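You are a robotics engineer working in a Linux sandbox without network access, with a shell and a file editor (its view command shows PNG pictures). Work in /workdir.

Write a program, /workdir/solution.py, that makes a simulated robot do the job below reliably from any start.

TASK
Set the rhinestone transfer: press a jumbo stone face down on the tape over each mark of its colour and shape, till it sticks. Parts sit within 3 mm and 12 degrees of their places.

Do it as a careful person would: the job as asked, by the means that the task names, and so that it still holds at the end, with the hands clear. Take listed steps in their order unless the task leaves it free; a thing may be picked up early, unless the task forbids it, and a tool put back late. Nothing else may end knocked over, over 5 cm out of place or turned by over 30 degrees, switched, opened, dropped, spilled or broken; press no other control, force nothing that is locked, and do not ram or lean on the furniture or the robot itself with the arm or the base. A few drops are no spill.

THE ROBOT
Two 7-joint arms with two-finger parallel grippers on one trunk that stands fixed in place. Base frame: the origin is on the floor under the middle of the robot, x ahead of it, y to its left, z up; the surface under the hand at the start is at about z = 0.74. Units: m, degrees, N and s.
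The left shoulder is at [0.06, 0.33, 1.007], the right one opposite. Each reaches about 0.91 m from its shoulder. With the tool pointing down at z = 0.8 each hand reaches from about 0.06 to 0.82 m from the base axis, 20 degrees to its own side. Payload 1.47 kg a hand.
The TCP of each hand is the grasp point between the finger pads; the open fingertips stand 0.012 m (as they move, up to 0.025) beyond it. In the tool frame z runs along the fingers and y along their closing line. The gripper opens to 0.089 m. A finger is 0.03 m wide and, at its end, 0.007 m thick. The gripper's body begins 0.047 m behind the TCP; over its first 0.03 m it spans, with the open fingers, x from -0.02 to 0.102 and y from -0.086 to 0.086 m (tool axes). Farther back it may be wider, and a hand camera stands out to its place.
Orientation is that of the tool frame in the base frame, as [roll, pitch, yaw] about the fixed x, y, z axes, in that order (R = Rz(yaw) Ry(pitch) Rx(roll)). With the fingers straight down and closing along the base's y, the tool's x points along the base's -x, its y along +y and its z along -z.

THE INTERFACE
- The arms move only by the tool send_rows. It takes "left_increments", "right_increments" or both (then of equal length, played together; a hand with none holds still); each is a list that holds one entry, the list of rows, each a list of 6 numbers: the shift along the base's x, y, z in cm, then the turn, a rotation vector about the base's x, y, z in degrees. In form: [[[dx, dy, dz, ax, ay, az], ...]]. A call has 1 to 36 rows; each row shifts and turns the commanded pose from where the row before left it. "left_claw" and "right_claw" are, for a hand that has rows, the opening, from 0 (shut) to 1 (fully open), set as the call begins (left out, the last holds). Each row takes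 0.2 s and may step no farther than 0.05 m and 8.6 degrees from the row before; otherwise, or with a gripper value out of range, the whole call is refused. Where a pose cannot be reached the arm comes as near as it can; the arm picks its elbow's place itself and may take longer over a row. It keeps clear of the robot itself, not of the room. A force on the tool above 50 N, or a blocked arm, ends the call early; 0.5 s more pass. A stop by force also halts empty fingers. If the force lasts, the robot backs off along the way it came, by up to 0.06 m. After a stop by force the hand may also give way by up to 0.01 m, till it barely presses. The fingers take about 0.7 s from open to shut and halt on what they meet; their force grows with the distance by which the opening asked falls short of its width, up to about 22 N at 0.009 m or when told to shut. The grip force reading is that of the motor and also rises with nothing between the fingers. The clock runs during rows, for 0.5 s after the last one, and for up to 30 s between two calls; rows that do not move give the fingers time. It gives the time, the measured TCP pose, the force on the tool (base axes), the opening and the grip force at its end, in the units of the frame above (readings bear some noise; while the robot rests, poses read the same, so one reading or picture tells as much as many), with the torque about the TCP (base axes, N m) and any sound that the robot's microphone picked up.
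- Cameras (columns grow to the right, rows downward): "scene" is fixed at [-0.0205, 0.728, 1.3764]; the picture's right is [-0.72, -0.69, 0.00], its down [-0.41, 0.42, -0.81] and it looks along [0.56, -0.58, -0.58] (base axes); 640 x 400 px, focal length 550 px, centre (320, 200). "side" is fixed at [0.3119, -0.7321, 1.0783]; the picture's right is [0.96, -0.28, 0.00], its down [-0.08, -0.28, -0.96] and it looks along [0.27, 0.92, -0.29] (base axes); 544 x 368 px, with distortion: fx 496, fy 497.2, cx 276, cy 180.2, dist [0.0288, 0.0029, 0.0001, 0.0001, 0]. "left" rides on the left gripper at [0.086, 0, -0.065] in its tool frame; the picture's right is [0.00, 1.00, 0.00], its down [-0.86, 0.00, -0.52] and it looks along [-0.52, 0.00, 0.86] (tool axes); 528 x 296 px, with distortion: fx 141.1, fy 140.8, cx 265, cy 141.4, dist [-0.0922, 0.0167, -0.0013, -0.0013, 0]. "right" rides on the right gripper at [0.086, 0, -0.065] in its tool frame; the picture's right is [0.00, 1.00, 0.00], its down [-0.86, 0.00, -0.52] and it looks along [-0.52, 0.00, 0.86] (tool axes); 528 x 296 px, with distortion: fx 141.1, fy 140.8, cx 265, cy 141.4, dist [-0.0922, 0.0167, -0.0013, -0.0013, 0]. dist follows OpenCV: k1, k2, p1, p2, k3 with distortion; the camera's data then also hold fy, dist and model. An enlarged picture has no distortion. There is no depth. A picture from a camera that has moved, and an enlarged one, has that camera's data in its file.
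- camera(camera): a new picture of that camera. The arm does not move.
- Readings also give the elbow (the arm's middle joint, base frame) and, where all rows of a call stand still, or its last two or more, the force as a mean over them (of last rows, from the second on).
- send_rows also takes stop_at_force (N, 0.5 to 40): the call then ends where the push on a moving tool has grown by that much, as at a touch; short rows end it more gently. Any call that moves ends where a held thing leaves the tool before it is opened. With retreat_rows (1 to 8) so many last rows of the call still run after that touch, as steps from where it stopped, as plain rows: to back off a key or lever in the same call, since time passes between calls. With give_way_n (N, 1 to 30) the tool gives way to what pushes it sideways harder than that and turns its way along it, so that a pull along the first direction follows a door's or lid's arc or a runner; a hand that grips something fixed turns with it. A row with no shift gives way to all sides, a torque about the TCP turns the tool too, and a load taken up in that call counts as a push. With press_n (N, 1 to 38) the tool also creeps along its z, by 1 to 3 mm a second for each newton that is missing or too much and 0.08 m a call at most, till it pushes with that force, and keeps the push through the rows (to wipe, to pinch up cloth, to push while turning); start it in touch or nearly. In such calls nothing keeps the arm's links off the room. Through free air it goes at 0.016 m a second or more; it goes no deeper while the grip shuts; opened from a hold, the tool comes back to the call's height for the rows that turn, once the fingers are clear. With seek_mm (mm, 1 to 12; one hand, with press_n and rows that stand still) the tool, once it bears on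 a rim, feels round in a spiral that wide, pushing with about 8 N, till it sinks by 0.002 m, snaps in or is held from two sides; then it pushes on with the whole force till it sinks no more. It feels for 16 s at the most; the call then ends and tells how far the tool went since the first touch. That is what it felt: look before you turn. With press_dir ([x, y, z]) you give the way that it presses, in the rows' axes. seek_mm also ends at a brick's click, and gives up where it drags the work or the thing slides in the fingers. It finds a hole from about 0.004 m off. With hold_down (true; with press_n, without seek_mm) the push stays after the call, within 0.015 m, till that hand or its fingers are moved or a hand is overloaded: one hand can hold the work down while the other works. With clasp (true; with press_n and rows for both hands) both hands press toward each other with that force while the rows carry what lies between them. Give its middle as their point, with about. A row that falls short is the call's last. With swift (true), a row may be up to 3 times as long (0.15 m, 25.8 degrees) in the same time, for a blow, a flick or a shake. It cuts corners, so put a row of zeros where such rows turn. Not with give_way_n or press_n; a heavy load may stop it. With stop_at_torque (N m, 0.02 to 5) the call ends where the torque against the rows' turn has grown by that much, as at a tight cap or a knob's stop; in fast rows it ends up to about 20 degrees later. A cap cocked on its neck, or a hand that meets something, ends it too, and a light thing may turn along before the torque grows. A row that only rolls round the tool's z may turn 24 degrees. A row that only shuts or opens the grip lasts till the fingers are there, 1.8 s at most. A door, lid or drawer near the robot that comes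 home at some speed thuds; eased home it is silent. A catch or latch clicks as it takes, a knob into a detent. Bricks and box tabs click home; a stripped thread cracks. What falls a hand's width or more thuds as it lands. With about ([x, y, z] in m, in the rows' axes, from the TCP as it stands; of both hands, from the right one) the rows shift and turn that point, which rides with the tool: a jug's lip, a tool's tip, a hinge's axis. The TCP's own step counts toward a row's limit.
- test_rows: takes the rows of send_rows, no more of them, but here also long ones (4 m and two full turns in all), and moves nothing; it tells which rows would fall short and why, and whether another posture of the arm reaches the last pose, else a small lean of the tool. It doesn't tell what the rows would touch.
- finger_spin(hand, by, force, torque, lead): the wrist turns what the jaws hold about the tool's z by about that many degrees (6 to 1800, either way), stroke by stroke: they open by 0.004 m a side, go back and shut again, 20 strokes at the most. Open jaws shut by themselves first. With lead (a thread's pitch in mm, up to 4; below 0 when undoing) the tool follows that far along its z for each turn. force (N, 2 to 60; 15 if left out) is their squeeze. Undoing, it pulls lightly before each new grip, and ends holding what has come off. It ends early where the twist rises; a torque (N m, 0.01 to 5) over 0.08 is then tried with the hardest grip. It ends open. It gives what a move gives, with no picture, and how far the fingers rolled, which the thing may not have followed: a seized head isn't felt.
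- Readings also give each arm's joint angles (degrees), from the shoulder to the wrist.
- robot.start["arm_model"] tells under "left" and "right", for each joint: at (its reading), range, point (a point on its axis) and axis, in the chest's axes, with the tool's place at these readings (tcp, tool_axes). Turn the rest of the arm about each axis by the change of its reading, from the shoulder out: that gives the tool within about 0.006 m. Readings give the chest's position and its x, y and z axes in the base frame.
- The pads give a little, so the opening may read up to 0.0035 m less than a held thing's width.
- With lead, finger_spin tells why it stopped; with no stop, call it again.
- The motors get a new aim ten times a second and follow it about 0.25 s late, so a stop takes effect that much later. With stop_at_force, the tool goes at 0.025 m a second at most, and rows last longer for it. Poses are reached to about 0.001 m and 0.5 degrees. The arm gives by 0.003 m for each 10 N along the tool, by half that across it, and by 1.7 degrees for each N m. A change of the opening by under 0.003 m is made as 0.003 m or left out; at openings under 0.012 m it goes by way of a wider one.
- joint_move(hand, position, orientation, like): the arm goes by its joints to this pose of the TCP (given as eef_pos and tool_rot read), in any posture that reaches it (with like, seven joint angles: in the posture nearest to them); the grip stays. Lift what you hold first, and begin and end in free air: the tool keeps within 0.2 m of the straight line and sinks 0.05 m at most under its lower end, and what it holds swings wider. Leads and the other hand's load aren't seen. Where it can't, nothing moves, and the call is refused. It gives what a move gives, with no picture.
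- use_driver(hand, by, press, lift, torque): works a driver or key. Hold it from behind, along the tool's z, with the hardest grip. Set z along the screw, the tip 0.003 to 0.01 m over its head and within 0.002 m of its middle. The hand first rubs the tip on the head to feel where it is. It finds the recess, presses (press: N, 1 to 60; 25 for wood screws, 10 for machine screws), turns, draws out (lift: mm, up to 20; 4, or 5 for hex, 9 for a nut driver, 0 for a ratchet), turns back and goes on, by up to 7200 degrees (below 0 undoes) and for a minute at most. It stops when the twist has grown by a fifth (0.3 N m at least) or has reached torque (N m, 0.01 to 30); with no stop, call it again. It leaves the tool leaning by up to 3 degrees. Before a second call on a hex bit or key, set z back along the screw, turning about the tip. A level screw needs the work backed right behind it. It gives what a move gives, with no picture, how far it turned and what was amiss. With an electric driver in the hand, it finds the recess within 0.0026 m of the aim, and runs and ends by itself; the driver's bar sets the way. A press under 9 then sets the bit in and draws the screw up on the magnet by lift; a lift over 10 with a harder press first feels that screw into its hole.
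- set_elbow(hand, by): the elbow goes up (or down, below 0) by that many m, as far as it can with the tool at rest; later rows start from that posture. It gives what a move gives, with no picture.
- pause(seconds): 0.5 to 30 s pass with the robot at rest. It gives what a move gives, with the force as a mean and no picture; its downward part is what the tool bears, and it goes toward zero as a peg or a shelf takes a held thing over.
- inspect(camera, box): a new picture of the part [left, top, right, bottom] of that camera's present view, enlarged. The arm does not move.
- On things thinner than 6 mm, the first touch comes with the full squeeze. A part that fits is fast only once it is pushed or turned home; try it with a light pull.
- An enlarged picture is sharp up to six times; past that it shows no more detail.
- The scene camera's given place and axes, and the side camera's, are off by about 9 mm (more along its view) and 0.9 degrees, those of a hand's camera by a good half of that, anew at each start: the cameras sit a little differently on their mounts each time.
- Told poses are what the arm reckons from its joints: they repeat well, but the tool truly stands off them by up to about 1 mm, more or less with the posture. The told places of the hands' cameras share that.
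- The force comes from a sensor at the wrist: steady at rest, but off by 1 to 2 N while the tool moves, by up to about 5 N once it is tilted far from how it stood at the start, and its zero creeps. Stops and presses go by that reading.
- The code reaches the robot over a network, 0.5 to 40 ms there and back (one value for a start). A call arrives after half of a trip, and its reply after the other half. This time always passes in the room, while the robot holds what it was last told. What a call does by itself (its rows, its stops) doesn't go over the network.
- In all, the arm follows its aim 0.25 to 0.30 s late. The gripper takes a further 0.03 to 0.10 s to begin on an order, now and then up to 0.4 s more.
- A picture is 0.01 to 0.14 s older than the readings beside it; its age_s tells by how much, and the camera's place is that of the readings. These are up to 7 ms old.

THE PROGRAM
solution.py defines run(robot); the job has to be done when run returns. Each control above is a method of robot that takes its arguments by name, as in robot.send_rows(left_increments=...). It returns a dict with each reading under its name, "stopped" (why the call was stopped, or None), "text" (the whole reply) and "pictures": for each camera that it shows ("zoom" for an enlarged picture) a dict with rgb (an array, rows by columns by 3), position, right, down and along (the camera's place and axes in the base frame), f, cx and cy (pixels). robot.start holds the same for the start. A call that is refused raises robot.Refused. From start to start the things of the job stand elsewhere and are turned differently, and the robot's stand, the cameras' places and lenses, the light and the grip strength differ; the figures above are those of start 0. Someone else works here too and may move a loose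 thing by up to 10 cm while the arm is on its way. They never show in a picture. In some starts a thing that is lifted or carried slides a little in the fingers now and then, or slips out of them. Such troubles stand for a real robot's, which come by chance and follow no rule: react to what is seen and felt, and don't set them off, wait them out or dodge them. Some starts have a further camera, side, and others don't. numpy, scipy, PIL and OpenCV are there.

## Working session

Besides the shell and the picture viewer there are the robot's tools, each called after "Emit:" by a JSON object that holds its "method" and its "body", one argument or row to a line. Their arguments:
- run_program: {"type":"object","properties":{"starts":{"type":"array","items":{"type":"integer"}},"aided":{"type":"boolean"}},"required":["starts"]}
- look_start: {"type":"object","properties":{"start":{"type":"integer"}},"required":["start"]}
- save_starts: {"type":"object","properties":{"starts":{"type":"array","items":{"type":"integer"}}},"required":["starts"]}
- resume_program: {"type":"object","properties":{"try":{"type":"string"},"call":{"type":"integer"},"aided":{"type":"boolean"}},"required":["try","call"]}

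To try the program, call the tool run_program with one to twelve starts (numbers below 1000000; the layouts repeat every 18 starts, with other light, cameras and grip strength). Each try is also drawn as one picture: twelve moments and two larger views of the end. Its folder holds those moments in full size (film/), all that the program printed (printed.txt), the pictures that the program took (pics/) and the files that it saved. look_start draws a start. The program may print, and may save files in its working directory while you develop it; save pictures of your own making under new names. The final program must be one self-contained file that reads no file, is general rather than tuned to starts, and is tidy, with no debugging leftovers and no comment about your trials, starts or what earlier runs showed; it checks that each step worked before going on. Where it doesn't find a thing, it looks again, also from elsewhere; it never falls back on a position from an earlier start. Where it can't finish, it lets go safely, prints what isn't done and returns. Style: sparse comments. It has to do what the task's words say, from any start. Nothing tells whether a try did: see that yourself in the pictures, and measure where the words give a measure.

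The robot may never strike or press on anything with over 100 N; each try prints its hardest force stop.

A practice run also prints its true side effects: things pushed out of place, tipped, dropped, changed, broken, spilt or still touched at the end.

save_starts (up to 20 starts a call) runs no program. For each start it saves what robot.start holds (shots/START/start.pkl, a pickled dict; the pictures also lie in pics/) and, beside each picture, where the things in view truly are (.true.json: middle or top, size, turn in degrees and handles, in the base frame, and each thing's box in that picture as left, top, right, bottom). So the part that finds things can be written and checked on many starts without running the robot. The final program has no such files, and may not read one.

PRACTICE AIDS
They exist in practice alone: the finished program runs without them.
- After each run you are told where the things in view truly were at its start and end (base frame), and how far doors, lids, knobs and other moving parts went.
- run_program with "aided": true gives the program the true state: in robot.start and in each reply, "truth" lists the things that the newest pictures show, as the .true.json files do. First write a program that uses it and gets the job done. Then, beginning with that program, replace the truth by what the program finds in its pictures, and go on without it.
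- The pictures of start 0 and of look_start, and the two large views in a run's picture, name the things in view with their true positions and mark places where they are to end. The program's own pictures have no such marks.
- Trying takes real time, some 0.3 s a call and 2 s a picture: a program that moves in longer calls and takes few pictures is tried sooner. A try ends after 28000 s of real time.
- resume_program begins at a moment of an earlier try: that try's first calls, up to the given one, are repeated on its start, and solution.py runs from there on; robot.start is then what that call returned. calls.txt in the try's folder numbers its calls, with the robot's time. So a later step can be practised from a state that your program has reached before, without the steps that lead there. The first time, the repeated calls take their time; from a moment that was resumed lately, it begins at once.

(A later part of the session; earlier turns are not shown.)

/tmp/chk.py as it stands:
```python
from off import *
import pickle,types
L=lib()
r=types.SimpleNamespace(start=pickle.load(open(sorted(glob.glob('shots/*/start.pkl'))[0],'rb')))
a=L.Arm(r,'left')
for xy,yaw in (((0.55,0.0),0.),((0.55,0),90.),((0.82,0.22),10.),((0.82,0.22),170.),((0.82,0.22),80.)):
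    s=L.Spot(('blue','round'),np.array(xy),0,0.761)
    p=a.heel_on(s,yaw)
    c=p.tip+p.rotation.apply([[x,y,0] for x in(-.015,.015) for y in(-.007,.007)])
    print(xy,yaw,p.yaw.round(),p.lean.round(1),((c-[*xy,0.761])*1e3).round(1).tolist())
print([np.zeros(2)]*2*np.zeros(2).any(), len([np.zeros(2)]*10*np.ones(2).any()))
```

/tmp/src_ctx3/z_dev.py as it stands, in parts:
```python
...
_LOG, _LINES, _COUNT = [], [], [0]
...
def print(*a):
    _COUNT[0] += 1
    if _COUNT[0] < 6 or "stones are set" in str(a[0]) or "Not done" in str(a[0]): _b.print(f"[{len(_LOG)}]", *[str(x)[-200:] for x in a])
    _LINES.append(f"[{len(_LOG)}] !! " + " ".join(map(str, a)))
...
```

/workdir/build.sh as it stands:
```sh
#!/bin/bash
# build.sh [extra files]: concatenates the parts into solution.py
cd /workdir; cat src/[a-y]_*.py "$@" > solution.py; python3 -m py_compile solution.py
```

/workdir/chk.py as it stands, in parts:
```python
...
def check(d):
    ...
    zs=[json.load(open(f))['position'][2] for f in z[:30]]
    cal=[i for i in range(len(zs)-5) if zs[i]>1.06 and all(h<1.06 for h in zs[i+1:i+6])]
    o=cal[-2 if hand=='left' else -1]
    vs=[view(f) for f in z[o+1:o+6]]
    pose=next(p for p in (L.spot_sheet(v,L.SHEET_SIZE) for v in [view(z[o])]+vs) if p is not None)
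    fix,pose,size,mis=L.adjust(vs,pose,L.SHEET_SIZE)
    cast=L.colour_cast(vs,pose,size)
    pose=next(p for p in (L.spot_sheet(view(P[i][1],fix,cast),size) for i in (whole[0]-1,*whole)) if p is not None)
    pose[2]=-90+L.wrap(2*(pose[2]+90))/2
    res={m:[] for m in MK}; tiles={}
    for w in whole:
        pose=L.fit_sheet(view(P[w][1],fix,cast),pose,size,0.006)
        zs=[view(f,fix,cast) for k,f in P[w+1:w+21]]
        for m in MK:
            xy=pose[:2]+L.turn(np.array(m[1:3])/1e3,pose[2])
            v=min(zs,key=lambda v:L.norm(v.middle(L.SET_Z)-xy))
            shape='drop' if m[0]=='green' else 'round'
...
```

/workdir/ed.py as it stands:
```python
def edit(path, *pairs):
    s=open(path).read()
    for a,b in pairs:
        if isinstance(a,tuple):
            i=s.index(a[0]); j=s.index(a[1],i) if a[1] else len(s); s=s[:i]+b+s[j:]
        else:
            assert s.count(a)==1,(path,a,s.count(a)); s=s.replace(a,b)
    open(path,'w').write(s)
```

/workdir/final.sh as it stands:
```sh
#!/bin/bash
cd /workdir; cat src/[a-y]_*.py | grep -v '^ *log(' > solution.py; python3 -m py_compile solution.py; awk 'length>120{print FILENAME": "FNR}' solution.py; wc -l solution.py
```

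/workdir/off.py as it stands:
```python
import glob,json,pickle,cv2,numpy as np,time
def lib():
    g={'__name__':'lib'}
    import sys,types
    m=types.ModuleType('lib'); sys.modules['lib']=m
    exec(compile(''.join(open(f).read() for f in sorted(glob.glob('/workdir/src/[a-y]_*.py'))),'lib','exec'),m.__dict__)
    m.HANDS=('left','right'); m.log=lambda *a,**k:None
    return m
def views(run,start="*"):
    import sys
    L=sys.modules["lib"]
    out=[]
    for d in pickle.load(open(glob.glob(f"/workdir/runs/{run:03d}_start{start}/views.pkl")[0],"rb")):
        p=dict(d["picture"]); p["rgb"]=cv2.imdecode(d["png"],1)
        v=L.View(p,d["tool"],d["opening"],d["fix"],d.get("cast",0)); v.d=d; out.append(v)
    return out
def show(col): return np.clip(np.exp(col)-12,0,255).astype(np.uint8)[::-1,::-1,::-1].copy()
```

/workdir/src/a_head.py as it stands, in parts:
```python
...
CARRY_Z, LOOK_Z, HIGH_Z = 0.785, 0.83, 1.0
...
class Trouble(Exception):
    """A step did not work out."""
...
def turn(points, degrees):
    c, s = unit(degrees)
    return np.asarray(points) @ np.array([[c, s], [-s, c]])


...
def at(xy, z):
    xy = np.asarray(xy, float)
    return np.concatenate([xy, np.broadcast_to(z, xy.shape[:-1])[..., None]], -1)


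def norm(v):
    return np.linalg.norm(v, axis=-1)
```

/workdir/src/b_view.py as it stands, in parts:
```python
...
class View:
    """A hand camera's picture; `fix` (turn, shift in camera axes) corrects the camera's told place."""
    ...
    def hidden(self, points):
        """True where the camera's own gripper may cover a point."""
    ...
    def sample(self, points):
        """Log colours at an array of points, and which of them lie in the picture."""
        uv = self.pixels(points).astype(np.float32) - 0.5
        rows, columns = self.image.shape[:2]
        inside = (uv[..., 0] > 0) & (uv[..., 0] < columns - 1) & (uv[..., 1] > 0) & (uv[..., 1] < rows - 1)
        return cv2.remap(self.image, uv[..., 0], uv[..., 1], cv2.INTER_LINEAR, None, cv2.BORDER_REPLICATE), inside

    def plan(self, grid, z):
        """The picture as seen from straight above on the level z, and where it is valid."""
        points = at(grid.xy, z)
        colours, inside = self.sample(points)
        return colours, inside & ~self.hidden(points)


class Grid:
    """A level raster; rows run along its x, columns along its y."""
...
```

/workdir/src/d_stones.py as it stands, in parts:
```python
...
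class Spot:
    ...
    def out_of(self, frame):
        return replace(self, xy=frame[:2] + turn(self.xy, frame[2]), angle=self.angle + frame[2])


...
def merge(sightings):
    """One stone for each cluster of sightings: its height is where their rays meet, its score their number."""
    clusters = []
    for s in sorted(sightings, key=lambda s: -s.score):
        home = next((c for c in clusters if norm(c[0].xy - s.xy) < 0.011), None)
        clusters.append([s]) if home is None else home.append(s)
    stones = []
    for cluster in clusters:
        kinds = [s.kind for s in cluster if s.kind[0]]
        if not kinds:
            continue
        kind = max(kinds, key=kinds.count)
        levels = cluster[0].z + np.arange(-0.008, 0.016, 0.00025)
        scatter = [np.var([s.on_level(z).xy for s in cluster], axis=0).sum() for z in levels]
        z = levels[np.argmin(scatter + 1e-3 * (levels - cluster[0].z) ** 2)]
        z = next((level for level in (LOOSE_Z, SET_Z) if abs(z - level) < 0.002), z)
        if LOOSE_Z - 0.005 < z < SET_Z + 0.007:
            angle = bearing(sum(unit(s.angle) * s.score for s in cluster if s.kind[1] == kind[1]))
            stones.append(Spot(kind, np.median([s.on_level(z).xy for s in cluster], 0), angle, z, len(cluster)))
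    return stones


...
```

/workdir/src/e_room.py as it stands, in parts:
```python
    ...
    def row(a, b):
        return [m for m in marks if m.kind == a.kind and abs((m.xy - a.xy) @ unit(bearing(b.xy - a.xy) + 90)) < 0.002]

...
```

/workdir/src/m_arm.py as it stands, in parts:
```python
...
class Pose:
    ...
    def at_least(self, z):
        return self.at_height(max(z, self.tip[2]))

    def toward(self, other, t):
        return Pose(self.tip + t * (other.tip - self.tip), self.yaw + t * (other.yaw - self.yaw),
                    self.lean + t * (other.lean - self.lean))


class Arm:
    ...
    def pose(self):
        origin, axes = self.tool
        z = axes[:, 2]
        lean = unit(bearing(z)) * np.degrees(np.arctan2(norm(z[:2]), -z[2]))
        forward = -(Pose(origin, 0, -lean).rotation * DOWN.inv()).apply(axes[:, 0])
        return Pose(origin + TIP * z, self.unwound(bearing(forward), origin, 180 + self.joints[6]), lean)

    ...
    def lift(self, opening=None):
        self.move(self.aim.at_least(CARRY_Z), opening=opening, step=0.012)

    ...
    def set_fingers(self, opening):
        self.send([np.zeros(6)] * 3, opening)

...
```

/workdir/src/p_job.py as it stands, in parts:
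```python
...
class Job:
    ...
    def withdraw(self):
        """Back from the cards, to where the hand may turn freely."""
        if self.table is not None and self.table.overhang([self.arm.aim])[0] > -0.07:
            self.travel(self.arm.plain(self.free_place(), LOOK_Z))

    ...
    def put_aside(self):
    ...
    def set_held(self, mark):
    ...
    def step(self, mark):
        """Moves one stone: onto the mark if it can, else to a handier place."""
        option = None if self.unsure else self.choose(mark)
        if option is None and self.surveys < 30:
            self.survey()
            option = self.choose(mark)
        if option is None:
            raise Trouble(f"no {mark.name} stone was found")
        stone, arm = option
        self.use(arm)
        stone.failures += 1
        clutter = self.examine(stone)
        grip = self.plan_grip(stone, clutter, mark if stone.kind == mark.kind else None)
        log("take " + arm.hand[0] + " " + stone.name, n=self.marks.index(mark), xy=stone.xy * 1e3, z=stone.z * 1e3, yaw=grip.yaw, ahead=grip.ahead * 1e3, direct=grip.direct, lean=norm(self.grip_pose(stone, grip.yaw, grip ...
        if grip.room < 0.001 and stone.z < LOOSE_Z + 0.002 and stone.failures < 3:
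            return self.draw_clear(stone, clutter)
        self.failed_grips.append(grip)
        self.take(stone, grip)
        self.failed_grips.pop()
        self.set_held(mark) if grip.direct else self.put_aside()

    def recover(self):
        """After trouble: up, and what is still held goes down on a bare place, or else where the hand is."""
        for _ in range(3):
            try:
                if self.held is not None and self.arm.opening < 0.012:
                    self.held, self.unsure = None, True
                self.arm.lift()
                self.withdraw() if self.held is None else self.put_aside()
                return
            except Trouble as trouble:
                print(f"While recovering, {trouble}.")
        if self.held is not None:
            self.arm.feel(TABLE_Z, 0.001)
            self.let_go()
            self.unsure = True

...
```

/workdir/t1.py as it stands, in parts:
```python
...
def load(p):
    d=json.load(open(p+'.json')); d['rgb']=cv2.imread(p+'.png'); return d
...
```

View /workdir/v/m1.png

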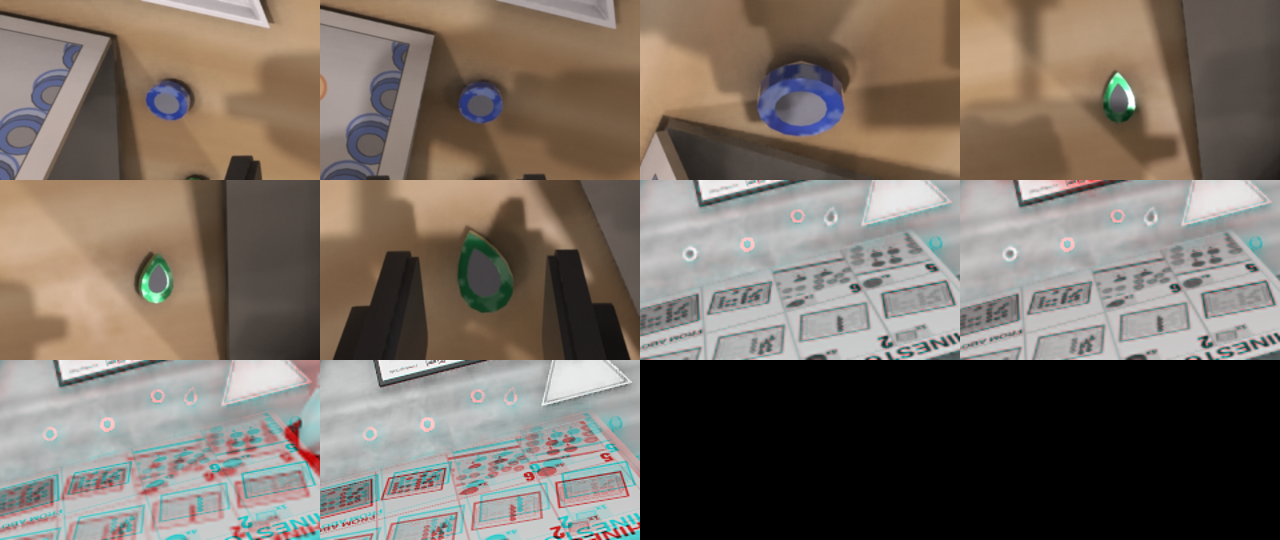

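```bash
cd /workdir && python - <<'E'
from ed import edit
edit('src/p_job.py',
("""                if self.held is not None and self.arm.opening < 0.012:
                    self.held, self.unsure = None, True
                self.arm.lift()
""","""                self.arm.lift()
                if self.held is not None and self.arm.opening < 0.012:
                    self.held, self.unsure = None, True
"""))
E
cat > src/zz_drop.py <<'E'

# ---- practice only: drops the held stone on its way
_travel, _N, _RNG = Job.travel, [0], [None]
def _dropping(self, goal, opening=None):
    if self.held is not None and self.arm.opening > 0.012:
        if _RNG[0] is None: _RNG[0] = np.random.default_rng(int(self.board[1] * 1e6) % 1000)
        _N[0] += 1
        if _N[0] % 5 == 3:
            arm = self.arm; start = arm.aim.at_least(CARRY_Z)
            mid = start.toward(goal, _RNG[0].uniform(0.55, 1.0))
            _travel(self, mid)
            xy = self.held.out_of(arm.pose.frame).xy
            _b.print(f"[{len(_LOG)}] drop {self.held.kind[0][0]}", np.round(turn(xy - self.board[:2], -self.board[2]) * 1e3).tolist(), "set", len(self.placed))
            _LINES.append(f"[{len(_LOG)}] DROP at {xy.round(3)}")
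            arm.set_fingers(0.035); arm.set_fingers(0)
            raise Trouble("dropped")
    _travel(self, goal, opening)
Job.travel = _dropping
E
sed -i 's/if _COUNT\[0\] < 6 or/if (_COUNT[0] < 14 and "dropped" not in str(a[0])) or/' src/z_dev.py; ./build.sh src/z_dev.py src/zz_drop.py
```

```text
(no output)
```

Emit:
{"method": "run_program", "body": {
  "starts": [11,12,14],
  "aided": true
}}

```text
start 11: the program ran to its end; ended at 2319 s after 2294 calls; force stops 0; side effects: none; picture: runs/039_start11/film.png
truly, at the start (base frame, m): pattern board middle [0.458, 0.025, 0.746], turned -178.0 degrees; jumbo orange stone middle [0.68, 0.053, 0.744], turned -89.0 degrees; jumbo orange stone middle [0.617, -0.061, 0.744], turned -128.0 degrees; jumbo orange stone middle [0.455, -0.13, 0.744], turned 149.0 degrees; jumbo orange stone middle [0.733, 0.036, 0.744], turned 21.0 degrees; jumbo orange stone middle [0.715, -0.215, 0.744], turned -92.0 degrees; jumbo orange stone middle [0.647, -0.312, 0.744], turned 162.0 degrees; jumbo orange stone middle [0.734, -0.144, 0.744], turned -3.0 degrees; jumbo orange stone middle [0.629, -0.26, 0.744], turned -31.0 degrees; jumbo blue stone middle [0.493, 0.177, 0.744], turned -111.0 degrees; jumbo blue stone middle [0.649, 0.094, 0.744], turned 70.0 degrees; jumbo blue stone middle [0.531, 0.219, 0.748], turned -38.0 degrees; jumbo blue stone middle [0.684, -0.019, 0.744], turned 36.0 degrees; jumbo blue stone middle [0.474, 0.293, 0.744], turned -42.0 degrees; jumbo blue stone middle [0.43, 0.412, 0.744], turned -64.0 degrees; jumbo blue stone middle [0.735, 0.32, 0.744], turned -38.0 degrees
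truly, at the end (base frame, m): pattern board middle [0.459, 0.024, 0.746], turned -178.0 degrees; jumbo orange stone middle [0.413, -0.022, 0.756], turned -87.0 degrees; jumbo orange stone middle [0.383, 0.058, 0.756], turned -163.0 degrees; jumbo orange stone middle [0.385, -0.023, 0.756], turned 160.0 degrees; jumbo orange stone middle [0.538, -0.104, 0.744], turned -50.0 degrees; jumbo orange stone middle [0.412, 0.016, 0.756], turned -82.0 degrees; jumbo orange stone middle [0.384, 0.032, 0.756], turned 133.0 degrees; jumbo orange stone middle [0.44, -0.022, 0.756], turned 5.0 degrees; jumbo orange stone middle [0.384, 0.005, 0.756], turned 111.0 degrees; jumbo blue stone middle [0.477, 0.008, 0.756], turned -51.0 degrees; jumbo blue stone middle [0.504, -0.019, 0.756], turned 80.0 degrees; jumbo blue stone middle [0.477, -0.019, 0.756], turned 51.0 degrees; jumbo blue stone middle [0.534, 0.065, 0.756], turned 1.0 degrees; jumbo blue stone middle [0.475, 0.061, 0.756], turned -91.0 degrees; jumbo blue stone middle [0.475, 0.034, 0.756], turned -113.0 degrees; jumbo blue stone middle [0.517, 0.045, 0.756], turned -19.0 degrees
[57] drop b [17.0, 57.0] set 1
[121] drop b [124.0, 169.0] set 5
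[218] drop b [105.0, 22.0] set 9
[282] drop o [-55.0, 24.0] set 13
[346] drop o [85.0, -100.0] set 17
[379] A step failed: no orange round stone was found.
[415] A step failed: the orange round stone is not where it was.
[448] A step failed: no orange round stone was found.
[481] A step failed: no orange round stone was found.
[517] A step failed: the orange round stone is not where it was.
[646] A step failed: no orange round stone was found.
[679] A step failed: no orange round stone was found.
[712] A step failed: no orange round stone was found.
[1179] Not done, with 19 of 20 stones set: these marks have no stone: orange round.

start 12: the program ran to its end; ended at 1347 s after 1122 calls; force stops 0; side effects: none; picture: runs/039_start12/film.png
truly, at the start (base frame, m): pattern board middle [0.565, -0.065, 0.746], turned -90.0 degrees; jumbo orange stone middle [0.731, -0.21, 0.744], turned -102.0 degrees; jumbo orange stone middle [0.728, -0.293, 0.744], turned 174.0 degrees; jumbo orange stone middle [0.568, -0.41, 0.744], turned -10.0 degrees; jumbo orange stone middle [0.71, -0.037, 0.744], turned -85.0 degrees; jumbo orange stone middle [0.763, -0.355, 0.744], turned -9.0 degrees; jumbo orange stone middle [0.704, -0.141, 0.744], turned -49.0 degrees; jumbo orange stone middle [0.651, -0.244, 0.744], turned 35.0 degrees; jumbo orange stone middle [0.421, -0.293, 0.744], turned 177.0 degrees; jumbo blue stone middle [0.632, 0.341, 0.744], turned 155.0 degrees; jumbo blue stone middle [0.604, 0.193, 0.748], turned -82.0 degrees; jumbo blue stone middle [0.397, -0.006, 0.744], turned -90.0 degrees; jumbo blue stone middle [0.78, 0.16, 0.744], turned 132.0 degrees; jumbo blue stone middle [0.478, 0.332, 0.744], turned -154.0 degrees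; jumbo blue stone middle [0.34, 0.008, 0.744], turned 129.0 degrees; jumbo blue stone middle [0.455, 0.225, 0.744], turned -141.0 degrees
truly, at the end (base frame, m): pattern board middle [0.565, -0.065, 0.746], turned -90.0 degrees; jumbo orange stone middle [0.61, -0.114, 0.756], turned 173.0 degrees; jumbo orange stone middle [0.61, -0.14, 0.756], turned -167.0 degrees; jumbo orange stone middle [0.53, -0.14, 0.756], turned 34.0 degrees; jumbo orange stone middle [0.61, -0.086, 0.756], turned -36.0 degrees; jumbo orange stone middle [0.572, -0.087, 0.756], turned -77.0 degrees; jumbo orange stone middle [0.573, -0.114, 0.756], turned -137.0 degrees; jumbo orange stone middle [0.583, -0.141, 0.756], turned 47.0 degrees; jumbo orange stone middle [0.556, -0.14, 0.756], turned -170.0 degrees; jumbo blue stone middle [0.61, -0.021, 0.756], turned -125.0 degrees; jumbo blue stone middle [0.603, 0.003, 0.756], turned -94.0 degrees; jumbo blue stone middle [0.568, -0.021, 0.756], turned 157.0 degrees; jumbo blue stone middle [0.526, 0.011, 0.756], turned -154.0 degrees; jumbo blue stone middle [0.556, -0.048, 0.756], turned -172.0 degrees; jumbo blue stone middle [0.529, -0.049, 0.756], turned 102.0 degrees; jumbo blue stone middle [0.611, -0.048, 0.756], turned -162.0 degrees
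[62] drop b [27.0, 12.0] set 2
[126] drop b [93.0, -37.0] set 6
[186] drop b [85.0, 47.0] set 9
[250] drop o [-95.0, -60.0] set 13
[314] drop o [0.0, -90.0] set 17
[455] All 20 stones are set.

start 14: the program ran to its end; ended at 2319 s after 2342 calls; force stops 0; side effects: none; picture: runs/039_start14/film.png
truly, at the start (base frame, m): pattern board middle [0.565, -0.065, 0.746], turned -90.0 degrees; jumbo orange stone middle [0.719, -0.325, 0.744], turned 140.0 degrees; jumbo orange stone middle [0.565, -0.356, 0.748], turned -8.0 degrees; jumbo orange stone middle [0.715, -0.214, 0.744], turned -100.0 degrees; jumbo orange stone middle [0.449, -0.267, 0.744], turned -75.0 degrees; jumbo orange stone middle [0.702, -0.09, 0.744], turned -84.0 degrees; jumbo orange stone middle [0.698, -0.27, 0.744], turned 54.0 degrees; jumbo orange stone middle [0.703, -0.036, 0.744], turned 27.0 degrees; jumbo orange stone middle [0.748, -0.382, 0.744], turned 7.0 degrees; jumbo blue stone middle [0.361, 0.013, 0.744], turned 93.0 degrees; jumbo blue stone middle [0.564, 0.085, 0.744], turned 64.0 degrees; jumbo blue stone middle [0.389, 0.07, 0.744], turned -75.0 degrees; jumbo blue stone middle [0.586, 0.157, 0.748], turned -108.0 degrees; jumbo blue stone middle [0.347, 0.168, 0.744], turned -59.0 degrees; jumbo blue stone middle [0.479, 0.151, 0.744], turned 99.0 degrees; jumbo blue stone middle [0.743, 0.209, 0.744], turned 178.0 degrees
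truly, at the end (base frame, m): pattern board middle [0.566, -0.065, 0.746], turned -90.0 degrees; jumbo orange stone middle [0.53, -0.14, 0.756], turned 161.0 degrees; jumbo orange stone middle [0.61, -0.14, 0.756], turned -2.0 degrees; jumbo orange stone middle [0.573, -0.113, 0.756], turned 176.0 degrees; jumbo orange stone middle [0.583, -0.141, 0.756], turned -67.0 degrees; jumbo orange stone middle [0.611, -0.113, 0.756], turned 150.0 degrees; jumbo orange stone middle [0.556, -0.141, 0.756], turned 65.0 degrees; jumbo orange stone middle [0.611, -0.086, 0.756], turned -66.0 degrees; jumbo orange stone middle [0.573, -0.087, 0.756], turned -61.0 degrees; jumbo blue stone middle [0.611, -0.048, 0.756], turned 65.0 degrees; jumbo blue stone middle [0.547, -0.007, 0.756], turned 16.0 degrees; jumbo blue stone middle [0.569, -0.022, 0.756], turned 161.0 degrees; jumbo blue stone middle [0.6, 0.082, 0.744], turned 92.0 degrees; jumbo blue stone middle [0.556, -0.048, 0.756], turned -67.0 degrees; jumbo blue stone middle [0.603, 0.004, 0.756], turned 94.0 degrees; jumbo blue stone middle [0.611, -0.021, 0.756], turned -90.0 degrees
[62] drop b [58.0, 3.0] set 2
[119] A step failed: the blue round stone is not where it was.
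[129] drop b [116.0, -32.0] set 6
[220] A step failed: no blue round stone was found.
[253] A step failed: no blue round stone was found.
[286] A step failed: no blue round stone was found.
[319] A step failed: no blue round stone was found.
[352] A step failed: no blue round stone was found.
[385] A step failed: no blue round stone was found.
[395] drop o [-81.0, -43.0] set 10
[459] drop o [-44.0, -65.0] set 14
[523] drop g [249.0, -16.0] set 18
[678] A step failed: no blue round stone was found.
[1205] Not done, with 19 of 20 stones set: these marks have no stone: blue round.
```

```bash
cd /workdir && ./final.sh && cat > t14.py <<'E'
from off import *
L=lib(); T=[]
for s,xy in (('11',(0.538,-0.104)),('14',(0.6,0.082))):
    vs=views(39,s); row=[]
    best=[]
    for k,v in enumerate(vs):
        if k<380: continue
        p=L.at(np.array([[xy]]),0.749); c,ins=v.sample(p)
        if ins.all() and not v.hidden(p).any(): best.append((L.norm(v.eye-p[0,0])/v.picture['f'],k))
    seen=[]
    for r,k in sorted(best):
        if all(L.norm(vs[k].eye-e)>0.05 for e in seen) and len(seen)<5:
            seen.append(vs[k].eye); row.append(show(vs[k].plan(L.Grid(xy,0.03,0.0003),0.749)[0]))
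    T.append(np.hstack(row))
cv2.imwrite('v/m1.png',np.vstack(T))
E
python t14.py
```

```text
1242 solution.py
bash:  8415 Killed                     python t14.py
```

View /workdir/v/m1.png

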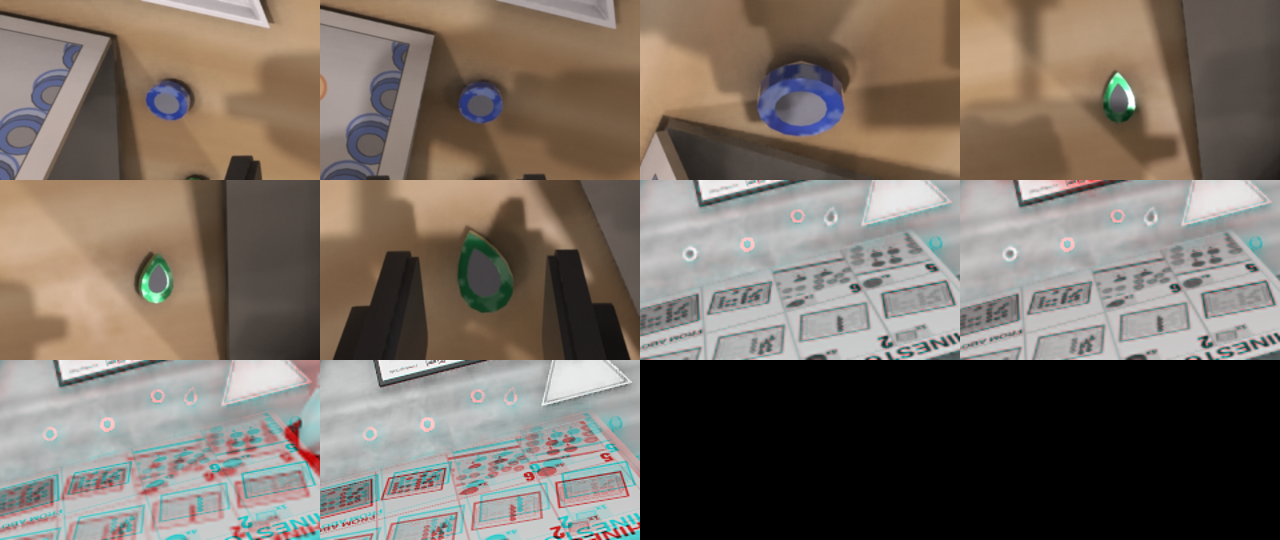

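```bash
cd /workdir && cat > t14.py <<'E'
from off import *
L=lib(); T=[]
for s,xy,lo in (('11',(0.538,-0.104),347),('14',(0.6,0.082),130)):
    D=pickle.load(open(f'runs/039_start{s}/views.pkl','rb'))[lo:lo+70]; vs=[]
    for d in D:
        p=dict(d['picture']); p['rgb']=cv2.imdecode(d['png'],1); vs.append(L.View(p,d['tool'],d['opening'],d['fix'],d['cast']))
    best=[]; row=[]
    for k,v in enumerate(vs):
        p=L.at(np.array([[xy]]),0.749); c,ins=v.sample(p)
        if ins.all() and not v.hidden(p).any(): best.append((L.norm(v.eye-p[0,0])/v.picture['f'],k))
    seen=[]
    for r,k in sorted(best):
        if all(L.norm(vs[k].eye-e)>0.03 for e in seen) and len(seen)<5:
            seen.append(vs[k].eye); row.append(show(vs[k].plan(L.Grid(xy,0.03,0.0003),0.749)[0]))
    while len(row)<5: row.append(row[0]*0)
    T.append(np.hstack(row))
cv2.imwrite('v/m1.png',np.vstack(T))
E
python t14.py
```

```text
(no output)
```

View /workdir/v/m1.png

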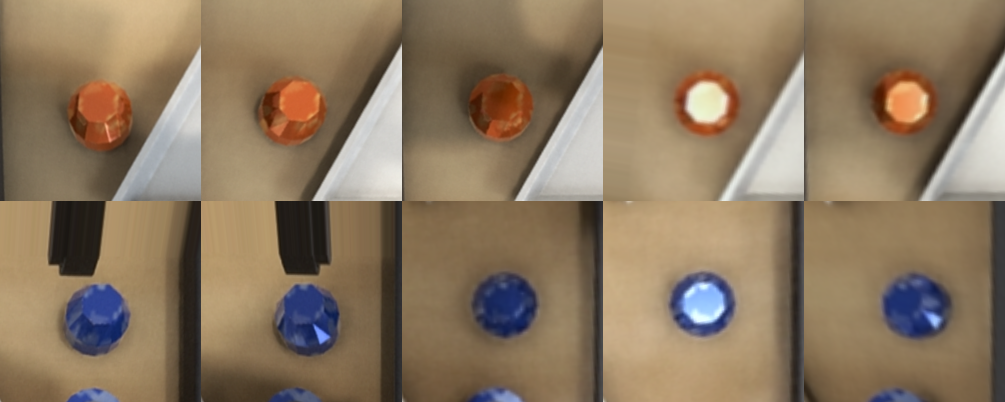

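```bash
cd /workdir && python - <<'E'
from ed import edit
edit('src/p_job.py',
("""                self.withdraw() if self.held is None else self.put_aside()
""","""                if self.held is not None:
                    self.put_aside()
                self.withdraw()
"""),
("""        self.set_held(mark) if grip.direct else self.put_aside()
""","""        if grip.direct:
            self.set_held(mark)
        else:
            self.put_aside()
"""))
edit('src/d_stones.py',
("""        clusters.append([s]) if home is None else home.append(s)
""","""        if home is None:
            clusters.append([s])
        else:
            home.append(s)
"""))
E
./final.sh; awk 'length>120' solution.py; python -m py_compile solution.py; grep -n "open(\|truth\|log(\|pickle" solution.py; diff bak/solution_v1.py solution.py | grep '^>' | cut -c3- | sed -n '1,48p'; md5sum solution.py; cp solution.py bak/solution_v3.py
```

```text
1250 solution.py
66:        self.image = np.log(picture["rgb"].astype(np.float32) + 12) - np.float32(cast)
        if home is None:
            clusters.append([s])
        else:
            home.append(s)
# Outer points of the fingers, the knuckles, the body and, last, the camera: in tool axes from the fingertips.
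HAND = np.array([(x, side * y, z) for x, y, z in (
    (0.015, 0.024, 0), (-0.015, 0.024, 0), (0.015, 0.032, -0.045), (-0.015, 0.032, -0.045), (0, 0.068, -0.08),
    (0.02, 0.052, -0.07), (-0.02, 0.052, -0.07), (0.035, 0.05, -0.14), (-0.035, 0.05, -0.14), (-0.068, 0.02, -0.11),
    (0.05, 0.025, -0.22), (0, 0.055, -0.22), (-0.05, 0.025, -0.22), (0.06, 0.01, -0.13), (0.117, 0.02, -0.11),
    (0.105, 0.02, -0.072)) for side in (1, -1)])
    """Where the table is bare, and where wide things are: low ones, and cards that hide all behind them."""
        plans = (view.plan(self.grid, TABLE_Z) for view in views)
        self.wood = np.median(np.concatenate([chroma(c[valid]) for c, valid in plans]), 0)
        span = round(0.14 / self.grid.step) | 1
        solid = ndimage.median_filter(covered, 9, mode="nearest")
        cores = ndimage.uniform_filter(np.float32(solid), span, mode="nearest") > 0.96
        wide = ndimage.grey_closing(ndimage.maximum_filter(cores, span) & solid, 13)
        hiding = np.minimum.accumulate(wide[::-1])[::-1] & ~wide.all(0)
        cards = wide & ndimage.maximum_filter(hiding, 13)
        self.in_wide, self.in_cards = (
            np.float32(ndimage.distance_transform_edt(m) - ndimage.distance_transform_edt(~m)) * self.grid.step
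            for m in (wide, cards))
    def on_wide_thing(self, xy):
        return self.grid.read(self.in_wide, xy[None])[0] > 0
        """How far the hand reaches into a wide thing. A card's front slopes back, but its sides are upright."""
        xy, height = corners[..., :2], corners[..., 2] - TABLE_Z
        low = np.minimum(self.grid.read(self.in_wide, xy), 0.04 - height)
        return np.maximum(self.grid.read(self.in_cards, xy - height[..., None] * [0.45, 0]), low).max(1)
        """To a pose at carrying height or above, by a way that keeps the hand off the cards."""
            poses = [p.toward(q, t) for p, q in zip(path, path[1:]) for t in np.linspace(0, 1, 32)]
        allowed = max(overhang([start, start]), overhang([goal, goal]), -0.025) + 0.002
    def withdraw(self):
        """Back from the cards, to where the hand may turn freely."""
        if self.table is not None and self.table.overhang([self.arm.aim])[0] > -0.07:
            self.travel(self.arm.plain(self.free_place(), LOOK_Z))

        for retry in range(4):
            for ahead, aside, height, swing in ((0, 0.06, 0.17, 30), (0, 0.08, 0.17, 90), (0, -0.08, 0.17, 150),
                                                (0.03, 0, 0.05, 120), (0.03, 0, 0.05, 40)):
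                swing += turned + 10 * retry
                shift = turn((ahead, aside * arm.side), arm.outward(self.board) + arm.side * swing)
                arm.move(arm.plain(self.board[:2] + shift, BOARD_Z + height, swing))
            if misfit < 0.002:
        self.stones = [s for s in self.stones_in(views) if not self.table.on_wide_thing(s.xy)]
    def vantages(self, stone):
        """Poses on both sides of a stone and ahead of it, all shifted sideways if a card stands near."""
        arm = self.arm
        pose = arm.plain(stone.xy, LOOK_Z, 25 if arm.lean_for(stone.xy) < 20 else 180)
d9ede70c6ce65a15c34629e02dadd916  solution.py
```

Emit:
{"method": "run_program", "body": {
  "starts": [36011,37812,39613,41414,43215,45017],
  "aided": false
}}

```text
start 36011: the program ran to its end; ended at 1044 s after 861 calls; force stops 0; side effects: none; picture: runs/040_start36011/film.png
truly, at the start (base frame, m): pattern board middle [0.458, 0.025, 0.746], turned -178.0 degrees; jumbo orange stone middle [0.68, 0.053, 0.744], turned -89.0 degrees; jumbo orange stone middle [0.617, -0.061, 0.744], turned -128.0 degrees; jumbo orange stone middle [0.455, -0.13, 0.744], turned 149.0 degrees; jumbo orange stone middle [0.733, 0.036, 0.744], turned 21.0 degrees; jumbo orange stone middle [0.715, -0.215, 0.744], turned -92.0 degrees; jumbo orange stone middle [0.647, -0.312, 0.744], turned 162.0 degrees; jumbo orange stone middle [0.734, -0.144, 0.744], turned -3.0 degrees; jumbo orange stone middle [0.629, -0.26, 0.744], turned -31.0 degrees; jumbo blue stone middle [0.493, 0.177, 0.744], turned -111.0 degrees; jumbo blue stone middle [0.649, 0.094, 0.744], turned 70.0 degrees; jumbo blue stone middle [0.531, 0.219, 0.748], turned -38.0 degrees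; jumbo blue stone middle [0.684, -0.019, 0.744], turned 36.0 degrees; jumbo blue stone middle [0.474, 0.293, 0.744], turned -42.0 degrees; jumbo blue stone middle [0.43, 0.412, 0.744], turned -64.0 degrees; jumbo blue stone middle [0.735, 0.32, 0.744], turned -38.0 degrees
truly, at the end (base frame, m): pattern board middle [0.382, 0.054, 0.746], turned -179.0 degrees; jumbo orange stone middle [0.362, 0.008, 0.756], turned -92.0 degrees; jumbo orange stone middle [0.307, 0.089, 0.756], turned 135.0 degrees; jumbo orange stone middle [0.307, 0.061, 0.756], turned 159.0 degrees; jumbo orange stone middle [0.362, 0.047, 0.756], turned 32.0 degrees; jumbo orange stone middle [0.334, 0.046, 0.756], turned -82.0 degrees; jumbo orange stone middle [0.308, 0.007, 0.756], turned 137.0 degrees; jumbo orange stone middle [0.336, 0.009, 0.756], turned 1.0 degrees; jumbo orange stone middle [0.308, 0.033, 0.756], turned -41.0 degrees; jumbo blue stone middle [0.457, 0.096, 0.756], turned -63.0 degrees; jumbo blue stone middle [0.452, 0.018, 0.756], turned 160.0 degrees; jumbo blue stone middle [0.399, 0.009, 0.756], turned 47.0 degrees; jumbo blue stone middle [0.44, 0.074, 0.756], turned 125.0 degrees; jumbo blue stone middle [0.398, 0.064, 0.756], turned 37.0 degrees; jumbo blue stone middle [0.4, 0.037, 0.756], turned -96.0 degrees; jumbo blue stone middle [0.427, 0.01, 0.756], turned -65.0 degrees
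All 20 stones are set.

start 37812: the program ran to its end; ended at 1021 s after 836 calls; force stops 0; side effects: none; picture: runs/040_start37812/film.png
truly, at the start (base frame, m): pattern board middle [0.565, -0.065, 0.746], turned -90.0 degrees; jumbo orange stone middle [0.731, -0.21, 0.744], turned -102.0 degrees; jumbo orange stone middle [0.728, -0.293, 0.744], turned 174.0 degrees; jumbo orange stone middle [0.568, -0.41, 0.744], turned -10.0 degrees; jumbo orange stone middle [0.71, -0.037, 0.744], turned -85.0 degrees; jumbo orange stone middle [0.763, -0.355, 0.744], turned -9.0 degrees; jumbo orange stone middle [0.704, -0.141, 0.744], turned -49.0 degrees; jumbo orange stone middle [0.651, -0.244, 0.744], turned 35.0 degrees; jumbo orange stone middle [0.421, -0.293, 0.744], turned 177.0 degrees; jumbo blue stone middle [0.632, 0.341, 0.744], turned 155.0 degrees; jumbo blue stone middle [0.604, 0.193, 0.748], turned -82.0 degrees; jumbo blue stone middle [0.397, -0.006, 0.744], turned -90.0 degrees; jumbo blue stone middle [0.78, 0.16, 0.744], turned 132.0 degrees; jumbo blue stone middle [0.478, 0.332, 0.744], turned -154.0 degrees; jumbo blue stone middle [0.34, 0.008, 0.744], turned 129.0 degrees; jumbo blue stone middle [0.455, 0.225, 0.744], turned -141.0 degrees
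truly, at the end (base frame, m): pattern board middle [0.565, -0.065, 0.746], turned -90.0 degrees; jumbo orange stone middle [0.609, -0.114, 0.756], turned 173.0 degrees; jumbo orange stone middle [0.529, -0.141, 0.756], turned -170.0 degrees; jumbo orange stone middle [0.556, -0.14, 0.756], turned 34.0 degrees; jumbo orange stone middle [0.61, -0.087, 0.756], turned 180.0 degrees; jumbo orange stone middle [0.572, -0.087, 0.756], turned -9.0 degrees; jumbo orange stone middle [0.572, -0.113, 0.756], turned -137.0 degrees; jumbo orange stone middle [0.61, -0.14, 0.756], turned 47.0 degrees; jumbo orange stone middle [0.584, -0.141, 0.756], turned -179.0 degrees; jumbo blue stone middle [0.611, -0.021, 0.756], turned -121.0 degrees; jumbo blue stone middle [0.603, 0.004, 0.756], turned -85.0 degrees; jumbo blue stone middle [0.568, -0.023, 0.756], turned 22.0 degrees; jumbo blue stone middle [0.526, 0.01, 0.756], turned -89.0 degrees; jumbo blue stone middle [0.555, -0.048, 0.756], turned -174.0 degrees; jumbo blue stone middle [0.529, -0.048, 0.756], turned 157.0 degrees; jumbo blue stone middle [0.583, -0.048, 0.756], turned -161.0 degrees
All 20 stones are set.

start 39613: the program ran to its end; ended at 1128 s after 892 calls; force stops 0; side effects: none; picture: runs/040_start39613/film.png
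truly, at the start (base frame, m): pattern board middle [0.665, -0.015, 0.746], turned -90.0 degrees; jumbo orange stone middle [0.484, 0.022, 0.744], turned -25.0 degrees; jumbo orange stone middle [0.573, -0.348, 0.744], turned 28.0 degrees; jumbo orange stone middle [0.83, -0.21, 0.744], turned 148.0 degrees; jumbo orange stone middle [0.443, -0.215, 0.744], turned -63.0 degrees; jumbo orange stone middle [0.511, -0.18, 0.744], turned -131.0 degrees; jumbo orange stone middle [0.626, -0.211, 0.748], turned 133.0 degrees; jumbo orange stone middle [0.706, -0.191, 0.744], turned 109.0 degrees; jumbo orange stone middle [0.553, -0.242, 0.744], turned -21.0 degrees; jumbo blue stone middle [0.84, 0.331, 0.744], turned -92.0 degrees; jumbo blue stone middle [0.714, 0.407, 0.744], turned -45.0 degrees; jumbo blue stone middle [0.404, 0.233, 0.744], turned -151.0 degrees; jumbo blue stone middle [0.663, 0.189, 0.748], turned 28.0 degrees; jumbo blue stone middle [0.479, 0.175, 0.744], turned 42.0 degrees; jumbo blue stone middle [0.552, 0.365, 0.744], turned 146.0 degrees; jumbo blue stone middle [0.564, 0.315, 0.744], turned 164.0 degrees
truly, at the end (base frame, m): pattern board middle [0.665, -0.015, 0.746], turned -90.0 degrees; jumbo orange stone middle [0.672, -0.064, 0.756], turned -133.0 degrees; jumbo orange stone middle [0.629, -0.091, 0.756], turned 48.0 degrees; jumbo orange stone middle [0.71, -0.037, 0.756], turned 65.0 degrees; jumbo orange stone middle [0.711, -0.091, 0.756], turned -58.0 degrees; jumbo orange stone middle [0.684, -0.091, 0.756], turned -131.0 degrees; jumbo orange stone middle [0.71, -0.062, 0.756], turned 56.0 degrees; jumbo orange stone middle [0.673, -0.036, 0.756], turned 119.0 degrees; jumbo orange stone middle [0.656, -0.09, 0.756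], turned -12.0 degrees; jumbo blue stone middle [0.625, 0.06, 0.756], turned 30.0 degrees; jumbo blue stone middle [0.646, 0.042, 0.756], turned 95.0 degrees; jumbo blue stone middle [0.657, 0.001, 0.756], turned -162.0 degrees; jumbo blue stone middle [0.71, 0.028, 0.756], turned 129.0 degrees; jumbo blue stone middle [0.63, 0.001, 0.756], turned 37.0 degrees; jumbo blue stone middle [0.682, 0.002, 0.756], turned 123.0 degrees; jumbo blue stone middle [0.711, 0.001, 0.756], turned 148.0 degrees
All 20 stones are set.

start 41414: the program ran to its end; ended at 1098 s after 900 calls; force stops 0; side effects: none; picture: runs/040_start41414/film.png
truly, at the start (base frame, m): pattern board middle [0.565, -0.065, 0.746], turned -90.0 degrees; jumbo orange stone middle [0.719, -0.325, 0.744], turned 140.0 degrees; jumbo orange stone middle [0.565, -0.356, 0.748], turned -8.0 degrees; jumbo orange stone middle [0.715, -0.214, 0.744], turned -100.0 degrees; jumbo orange stone middle [0.449, -0.267, 0.744], turned -75.0 degrees; jumbo orange stone middle [0.702, -0.09, 0.744], turned -84.0 degrees; jumbo orange stone middle [0.698, -0.27, 0.744], turned 54.0 degrees; jumbo orange stone middle [0.703, -0.036, 0.744], turned 27.0 degrees; jumbo orange stone middle [0.748, -0.382, 0.744], turned 7.0 degrees; jumbo blue stone middle [0.361, 0.013, 0.744], turned 93.0 degrees; jumbo blue stone middle [0.564, 0.085, 0.744], turned 64.0 degrees; jumbo blue stone middle [0.389, 0.07, 0.744], turned -75.0 degrees; jumbo blue stone middle [0.586, 0.157, 0.748], turned -108.0 degrees; jumbo blue stone middle [0.347, 0.168, 0.744], turned -59.0 degrees; jumbo blue stone middle [0.479, 0.151, 0.744], turned 99.0 degrees; jumbo blue stone middle [0.743, 0.209, 0.744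], turned 178.0 degrees
truly, at the end (base frame, m): pattern board middle [0.565, -0.065, 0.746], turned -90.0 degrees; jumbo orange stone middle [0.557, -0.14, 0.756], turned 161.0 degrees; jumbo orange stone middle [0.611, -0.14, 0.756], turned 12.0 degrees; jumbo orange stone middle [0.53, -0.14, 0.757], turned -88.0 degrees; jumbo orange stone middle [0.583, -0.141, 0.756], turned -67.0 degrees; jumbo orange stone middle [0.572, -0.114, 0.756], turned -174.0 degrees; jumbo orange stone middle [0.61, -0.087, 0.756], turned -28.0 degrees; jumbo orange stone middle [0.572, -0.087, 0.756], turned -69.0 degrees; jumbo orange stone middle [0.61, -0.114, 0.756], turned -60.0 degrees; jumbo blue stone middle [0.569, -0.022, 0.756], turned -146.0 degrees; jumbo blue stone middle [0.547, -0.008, 0.756], turned -51.0 degrees; jumbo blue stone middle [0.557, -0.049, 0.756], turned -59.0 degrees; jumbo blue stone middle [0.603, 0.004, 0.756], turned -107.0 degrees; jumbo blue stone middle [0.584, -0.049, 0.756], turned -63.0 degrees; jumbo blue stone middle [0.576, 0.004, 0.756], turned 175.0 degrees; jumbo blue stone middle [0.526, 0.011, 0.756], turned -54.0 degrees
A step failed: the fingers did not get hold of the orange round stone.
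A step failed: the orange round stone is not where it was.
All 20 stones are set.

start 43215: the program ran to its end; ended at 1011 s after 816 calls; force stops 0; side effects: none; picture: runs/040_start43215/film.png
truly, at the start (base frame, m): pattern board middle [0.565, -0.015, 0.746], turned -90.0 degrees; jumbo orange stone middle [0.734, -0.254, 0.744], turned -2.0 degrees; jumbo orange stone middle [0.378, -0.004, 0.744], turned -163.0 degrees; jumbo orange stone middle [0.354, -0.17, 0.744], turned -167.0 degrees; jumbo orange stone middle [0.42, -0.211, 0.744], turned -29.0 degrees; jumbo orange stone middle [0.695, -0.104, 0.744], turned 32.0 degrees; jumbo orange stone middle [0.59, -0.358, 0.744], turned -27.0 degrees; jumbo orange stone middle [0.718, -0.163, 0.744], turned 35.0 degrees; jumbo orange stone middle [0.389, -0.05, 0.744], turned -92.0 degrees; jumbo blue stone middle [0.668, 0.307, 0.744], turned 24.0 degrees; jumbo blue stone middle [0.538, 0.194, 0.748], turned -55.0 degrees; jumbo blue stone middle [0.532, 0.386, 0.744], turned -38.0 degrees; jumbo blue stone middle [0.704, -0.057, 0.744], turned -20.0 degrees; jumbo blue stone middle [0.721, 0.328, 0.744], turned -174.0 degrees; jumbo blue stone middle [0.711, 0.041, 0.744], turned 176.0 degrees; jumbo blue stone middle [0.434, 0.035, 0.744], turned 12.0 degrees
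truly, at the end (base frame, m): pattern board middle [0.565, -0.015, 0.746], turned -90.0 degrees; jumbo orange stone middle [0.572, -0.036, 0.756], turned -78.0 degrees; jumbo orange stone middle [0.529, -0.09, 0.756], turned 169.0 degrees; jumbo orange stone middle [0.611, -0.091, 0.756], turned -170.0 degrees; jumbo orange stone middle [0.583, -0.091, 0.756], turned -31.0 degrees; jumbo orange stone middle [0.61, -0.063, 0.756], turned -55.0 degrees; jumbo orange stone middle [0.572, -0.064, 0.756], turned -92.0 degrees; jumbo orange stone middle [0.61, -0.036, 0.756], turned -51.0 degrees; jumbo orange stone middle [0.556, -0.091, 0.756], turned -111.0 degrees; jumbo blue stone middle [0.603, 0.053, 0.756], turned 9.0 degrees; jumbo blue stone middle [0.568, 0.03, 0.756], turned 27.0 degrees; jumbo blue stone middle [0.557, 0.001, 0.756], turned -61.0 degrees; jumbo blue stone middle [0.526, 0.061, 0.756], turned -60.0 degrees; jumbo blue stone middle [0.61, 0.029, 0.757], turned -88.0 degrees; jumbo blue stone middle [0.546, 0.043, 0.756], turned 168.0 degrees; jumbo blue stone middle [0.529, 0.001, 0.756], turned 33.0 degrees
All 20 stones are set.

start 45017: the program ran to its end; ended at 1077 s after 867 calls; force stops 0; side effects: none; picture: runs/040_start45017/film.png
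truly, at the start (base frame, m): pattern board middle [0.565, 0.085, 0.746], turned -90.0 degrees; jumbo orange stone middle [0.534, -0.141, 0.748], turned -66.0 degrees; jumbo orange stone middle [0.416, -0.068, 0.744], turned -52.0 degrees; jumbo orange stone middle [0.385, -0.149, 0.744], turned 62.0 degrees; jumbo orange stone middle [0.341, -0.11, 0.744], turned -169.0 degrees; jumbo orange stone middle [0.621, -0.243, 0.744], turned 158.0 degrees; jumbo orange stone middle [0.737, 0.002, 0.744], turned 147.0 degrees; jumbo orange stone middle [0.567, -0.21, 0.748], turned -109.0 degrees; jumbo orange stone middle [0.334, -0.169, 0.744], turned 167.0 degrees; jumbo blue stone middle [0.309, 0.339, 0.744], turned 75.0 degrees; jumbo blue stone middle [0.694, 0.112, 0.744], turned 106.0 degrees; jumbo blue stone middle [0.719, 0.428, 0.744], turned -12.0 degrees; jumbo blue stone middle [0.369, 0.309, 0.744], turned 119.0 degrees; jumbo blue stone middle [0.392, 0.195, 0.744], turned 172.0 degrees; jumbo blue stone middle [0.712, 0.059, 0.744], turned -137.0 degrees; jumbo blue stone middle [0.378, 0.357, 0.744], turned -120.0 degrees
truly, at the end (base frame, m): pattern board middle [0.566, 0.085, 0.746], turned -90.0 degrees; jumbo orange stone middle [0.572, 0.037, 0.756], turned -154.0 degrees; jumbo orange stone middle [0.529, 0.009, 0.757], turned -69.0 degrees; jumbo orange stone middle [0.556, 0.009, 0.756], turned 55.0 degrees; jumbo orange stone middle [0.584, 0.01, 0.756], turned 171.0 degrees; jumbo orange stone middle [0.572, 0.062, 0.756], turned 77.0 degrees; jumbo orange stone middle [0.609, 0.063, 0.756], turned 34.0 degrees; jumbo orange stone middle [0.609, 0.035, 0.756], turned 164.0 degrees; jumbo orange stone middle [0.61, 0.009, 0.756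], turned 166.0 degrees; jumbo blue stone middle [0.583, 0.102, 0.756], turned 52.0 degrees; jumbo blue stone middle [0.576, 0.154, 0.756], turned 177.0 degrees; jumbo blue stone middle [0.568, 0.128, 0.756], turned 56.0 degrees; jumbo blue stone middle [0.611, 0.128, 0.756], turned -154.0 degrees; jumbo blue stone middle [0.61, 0.101, 0.756], turned 171.0 degrees; jumbo blue stone middle [0.602, 0.153, 0.756], turned -121.0 degrees; jumbo blue stone middle [0.557, 0.101, 0.756], turned -142.0 degrees
All 20 stones are set.
```

```bash
cd /workdir && md5sum solution.py && sed -i 's/    pose\[2\]=-90+L.wrap(2\*(pose\[2\]+90))\/2/    y0={7:-2,11:-178}.get(int(d.split("start")[1])%18,-90); pose[2]=y0+L.wrap(2*(pose[2]-y0))\/2/' chk.py && grep -c y0 chk.py && python chk.py 40; python seq.py runs/040_start36011; python seq.py runs/040_start41414
```

```text
d9ede70c6ce65a15c34629e02dadd916  solution.py
1
040_start36011 max off 2.2 mean 0.8 drops off [0.6 1.2] turned [[-1, -1], [-3, -3]] odd [] [(('orange', 48.7, 44.6, 0), [([-2.0, -1.1], 0.54), ([-1.8, -0.9], 0.79)])]
040_start37812 max off 1.5 mean 0.7 drops off [0.4 1.5] turned [[2, 2], [-2, -1]] odd [] []
040_start39613 max off 1.6 mean 0.8 drops off [1.2 0.9] turned [[-1, 0], [-1, -1]] odd [] []
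040_start41414 max off 1.6 mean 1.0 drops off [1. 1.] turned [[-3, -3], [2, 0]] odd [] []
040_start43215 max off 1.7 mean 0.7 drops off [1.3 1.7] turned [[-1, -1], [2, 2]] odd [] []
040_start45017 max off 1.7 mean 0.8 drops off [0.9 0.9] turned [[-4, -4], [0, 0]] odd [] []
[1-85 sJsJsisisisisisisisisisisisisJsisisisisisisi4si4si4si4ssi4si4si4si4si]..[136-173 sisis8isisis7cis10ci].......[351-351 s].....[477-504 sisisis5cis12cis].[531-546 sisisis10]...[622-861 sisci20sci20s146isci20sci20ssJ]
[1-72 sJsJsisisisisisissisisisisisisi4si4si4si4ssi4si4si4si4si]..........[325-326 sJ].[352-390 sisisis7cis10cisisisis6].....[517-596 sisisisssi4si4si4si4ssi4si4si4si4sissisisis5cis13ci].[622-638 ssisisis10].[664-900 ssisci20sci20s142isci20sci20ssJ]
```

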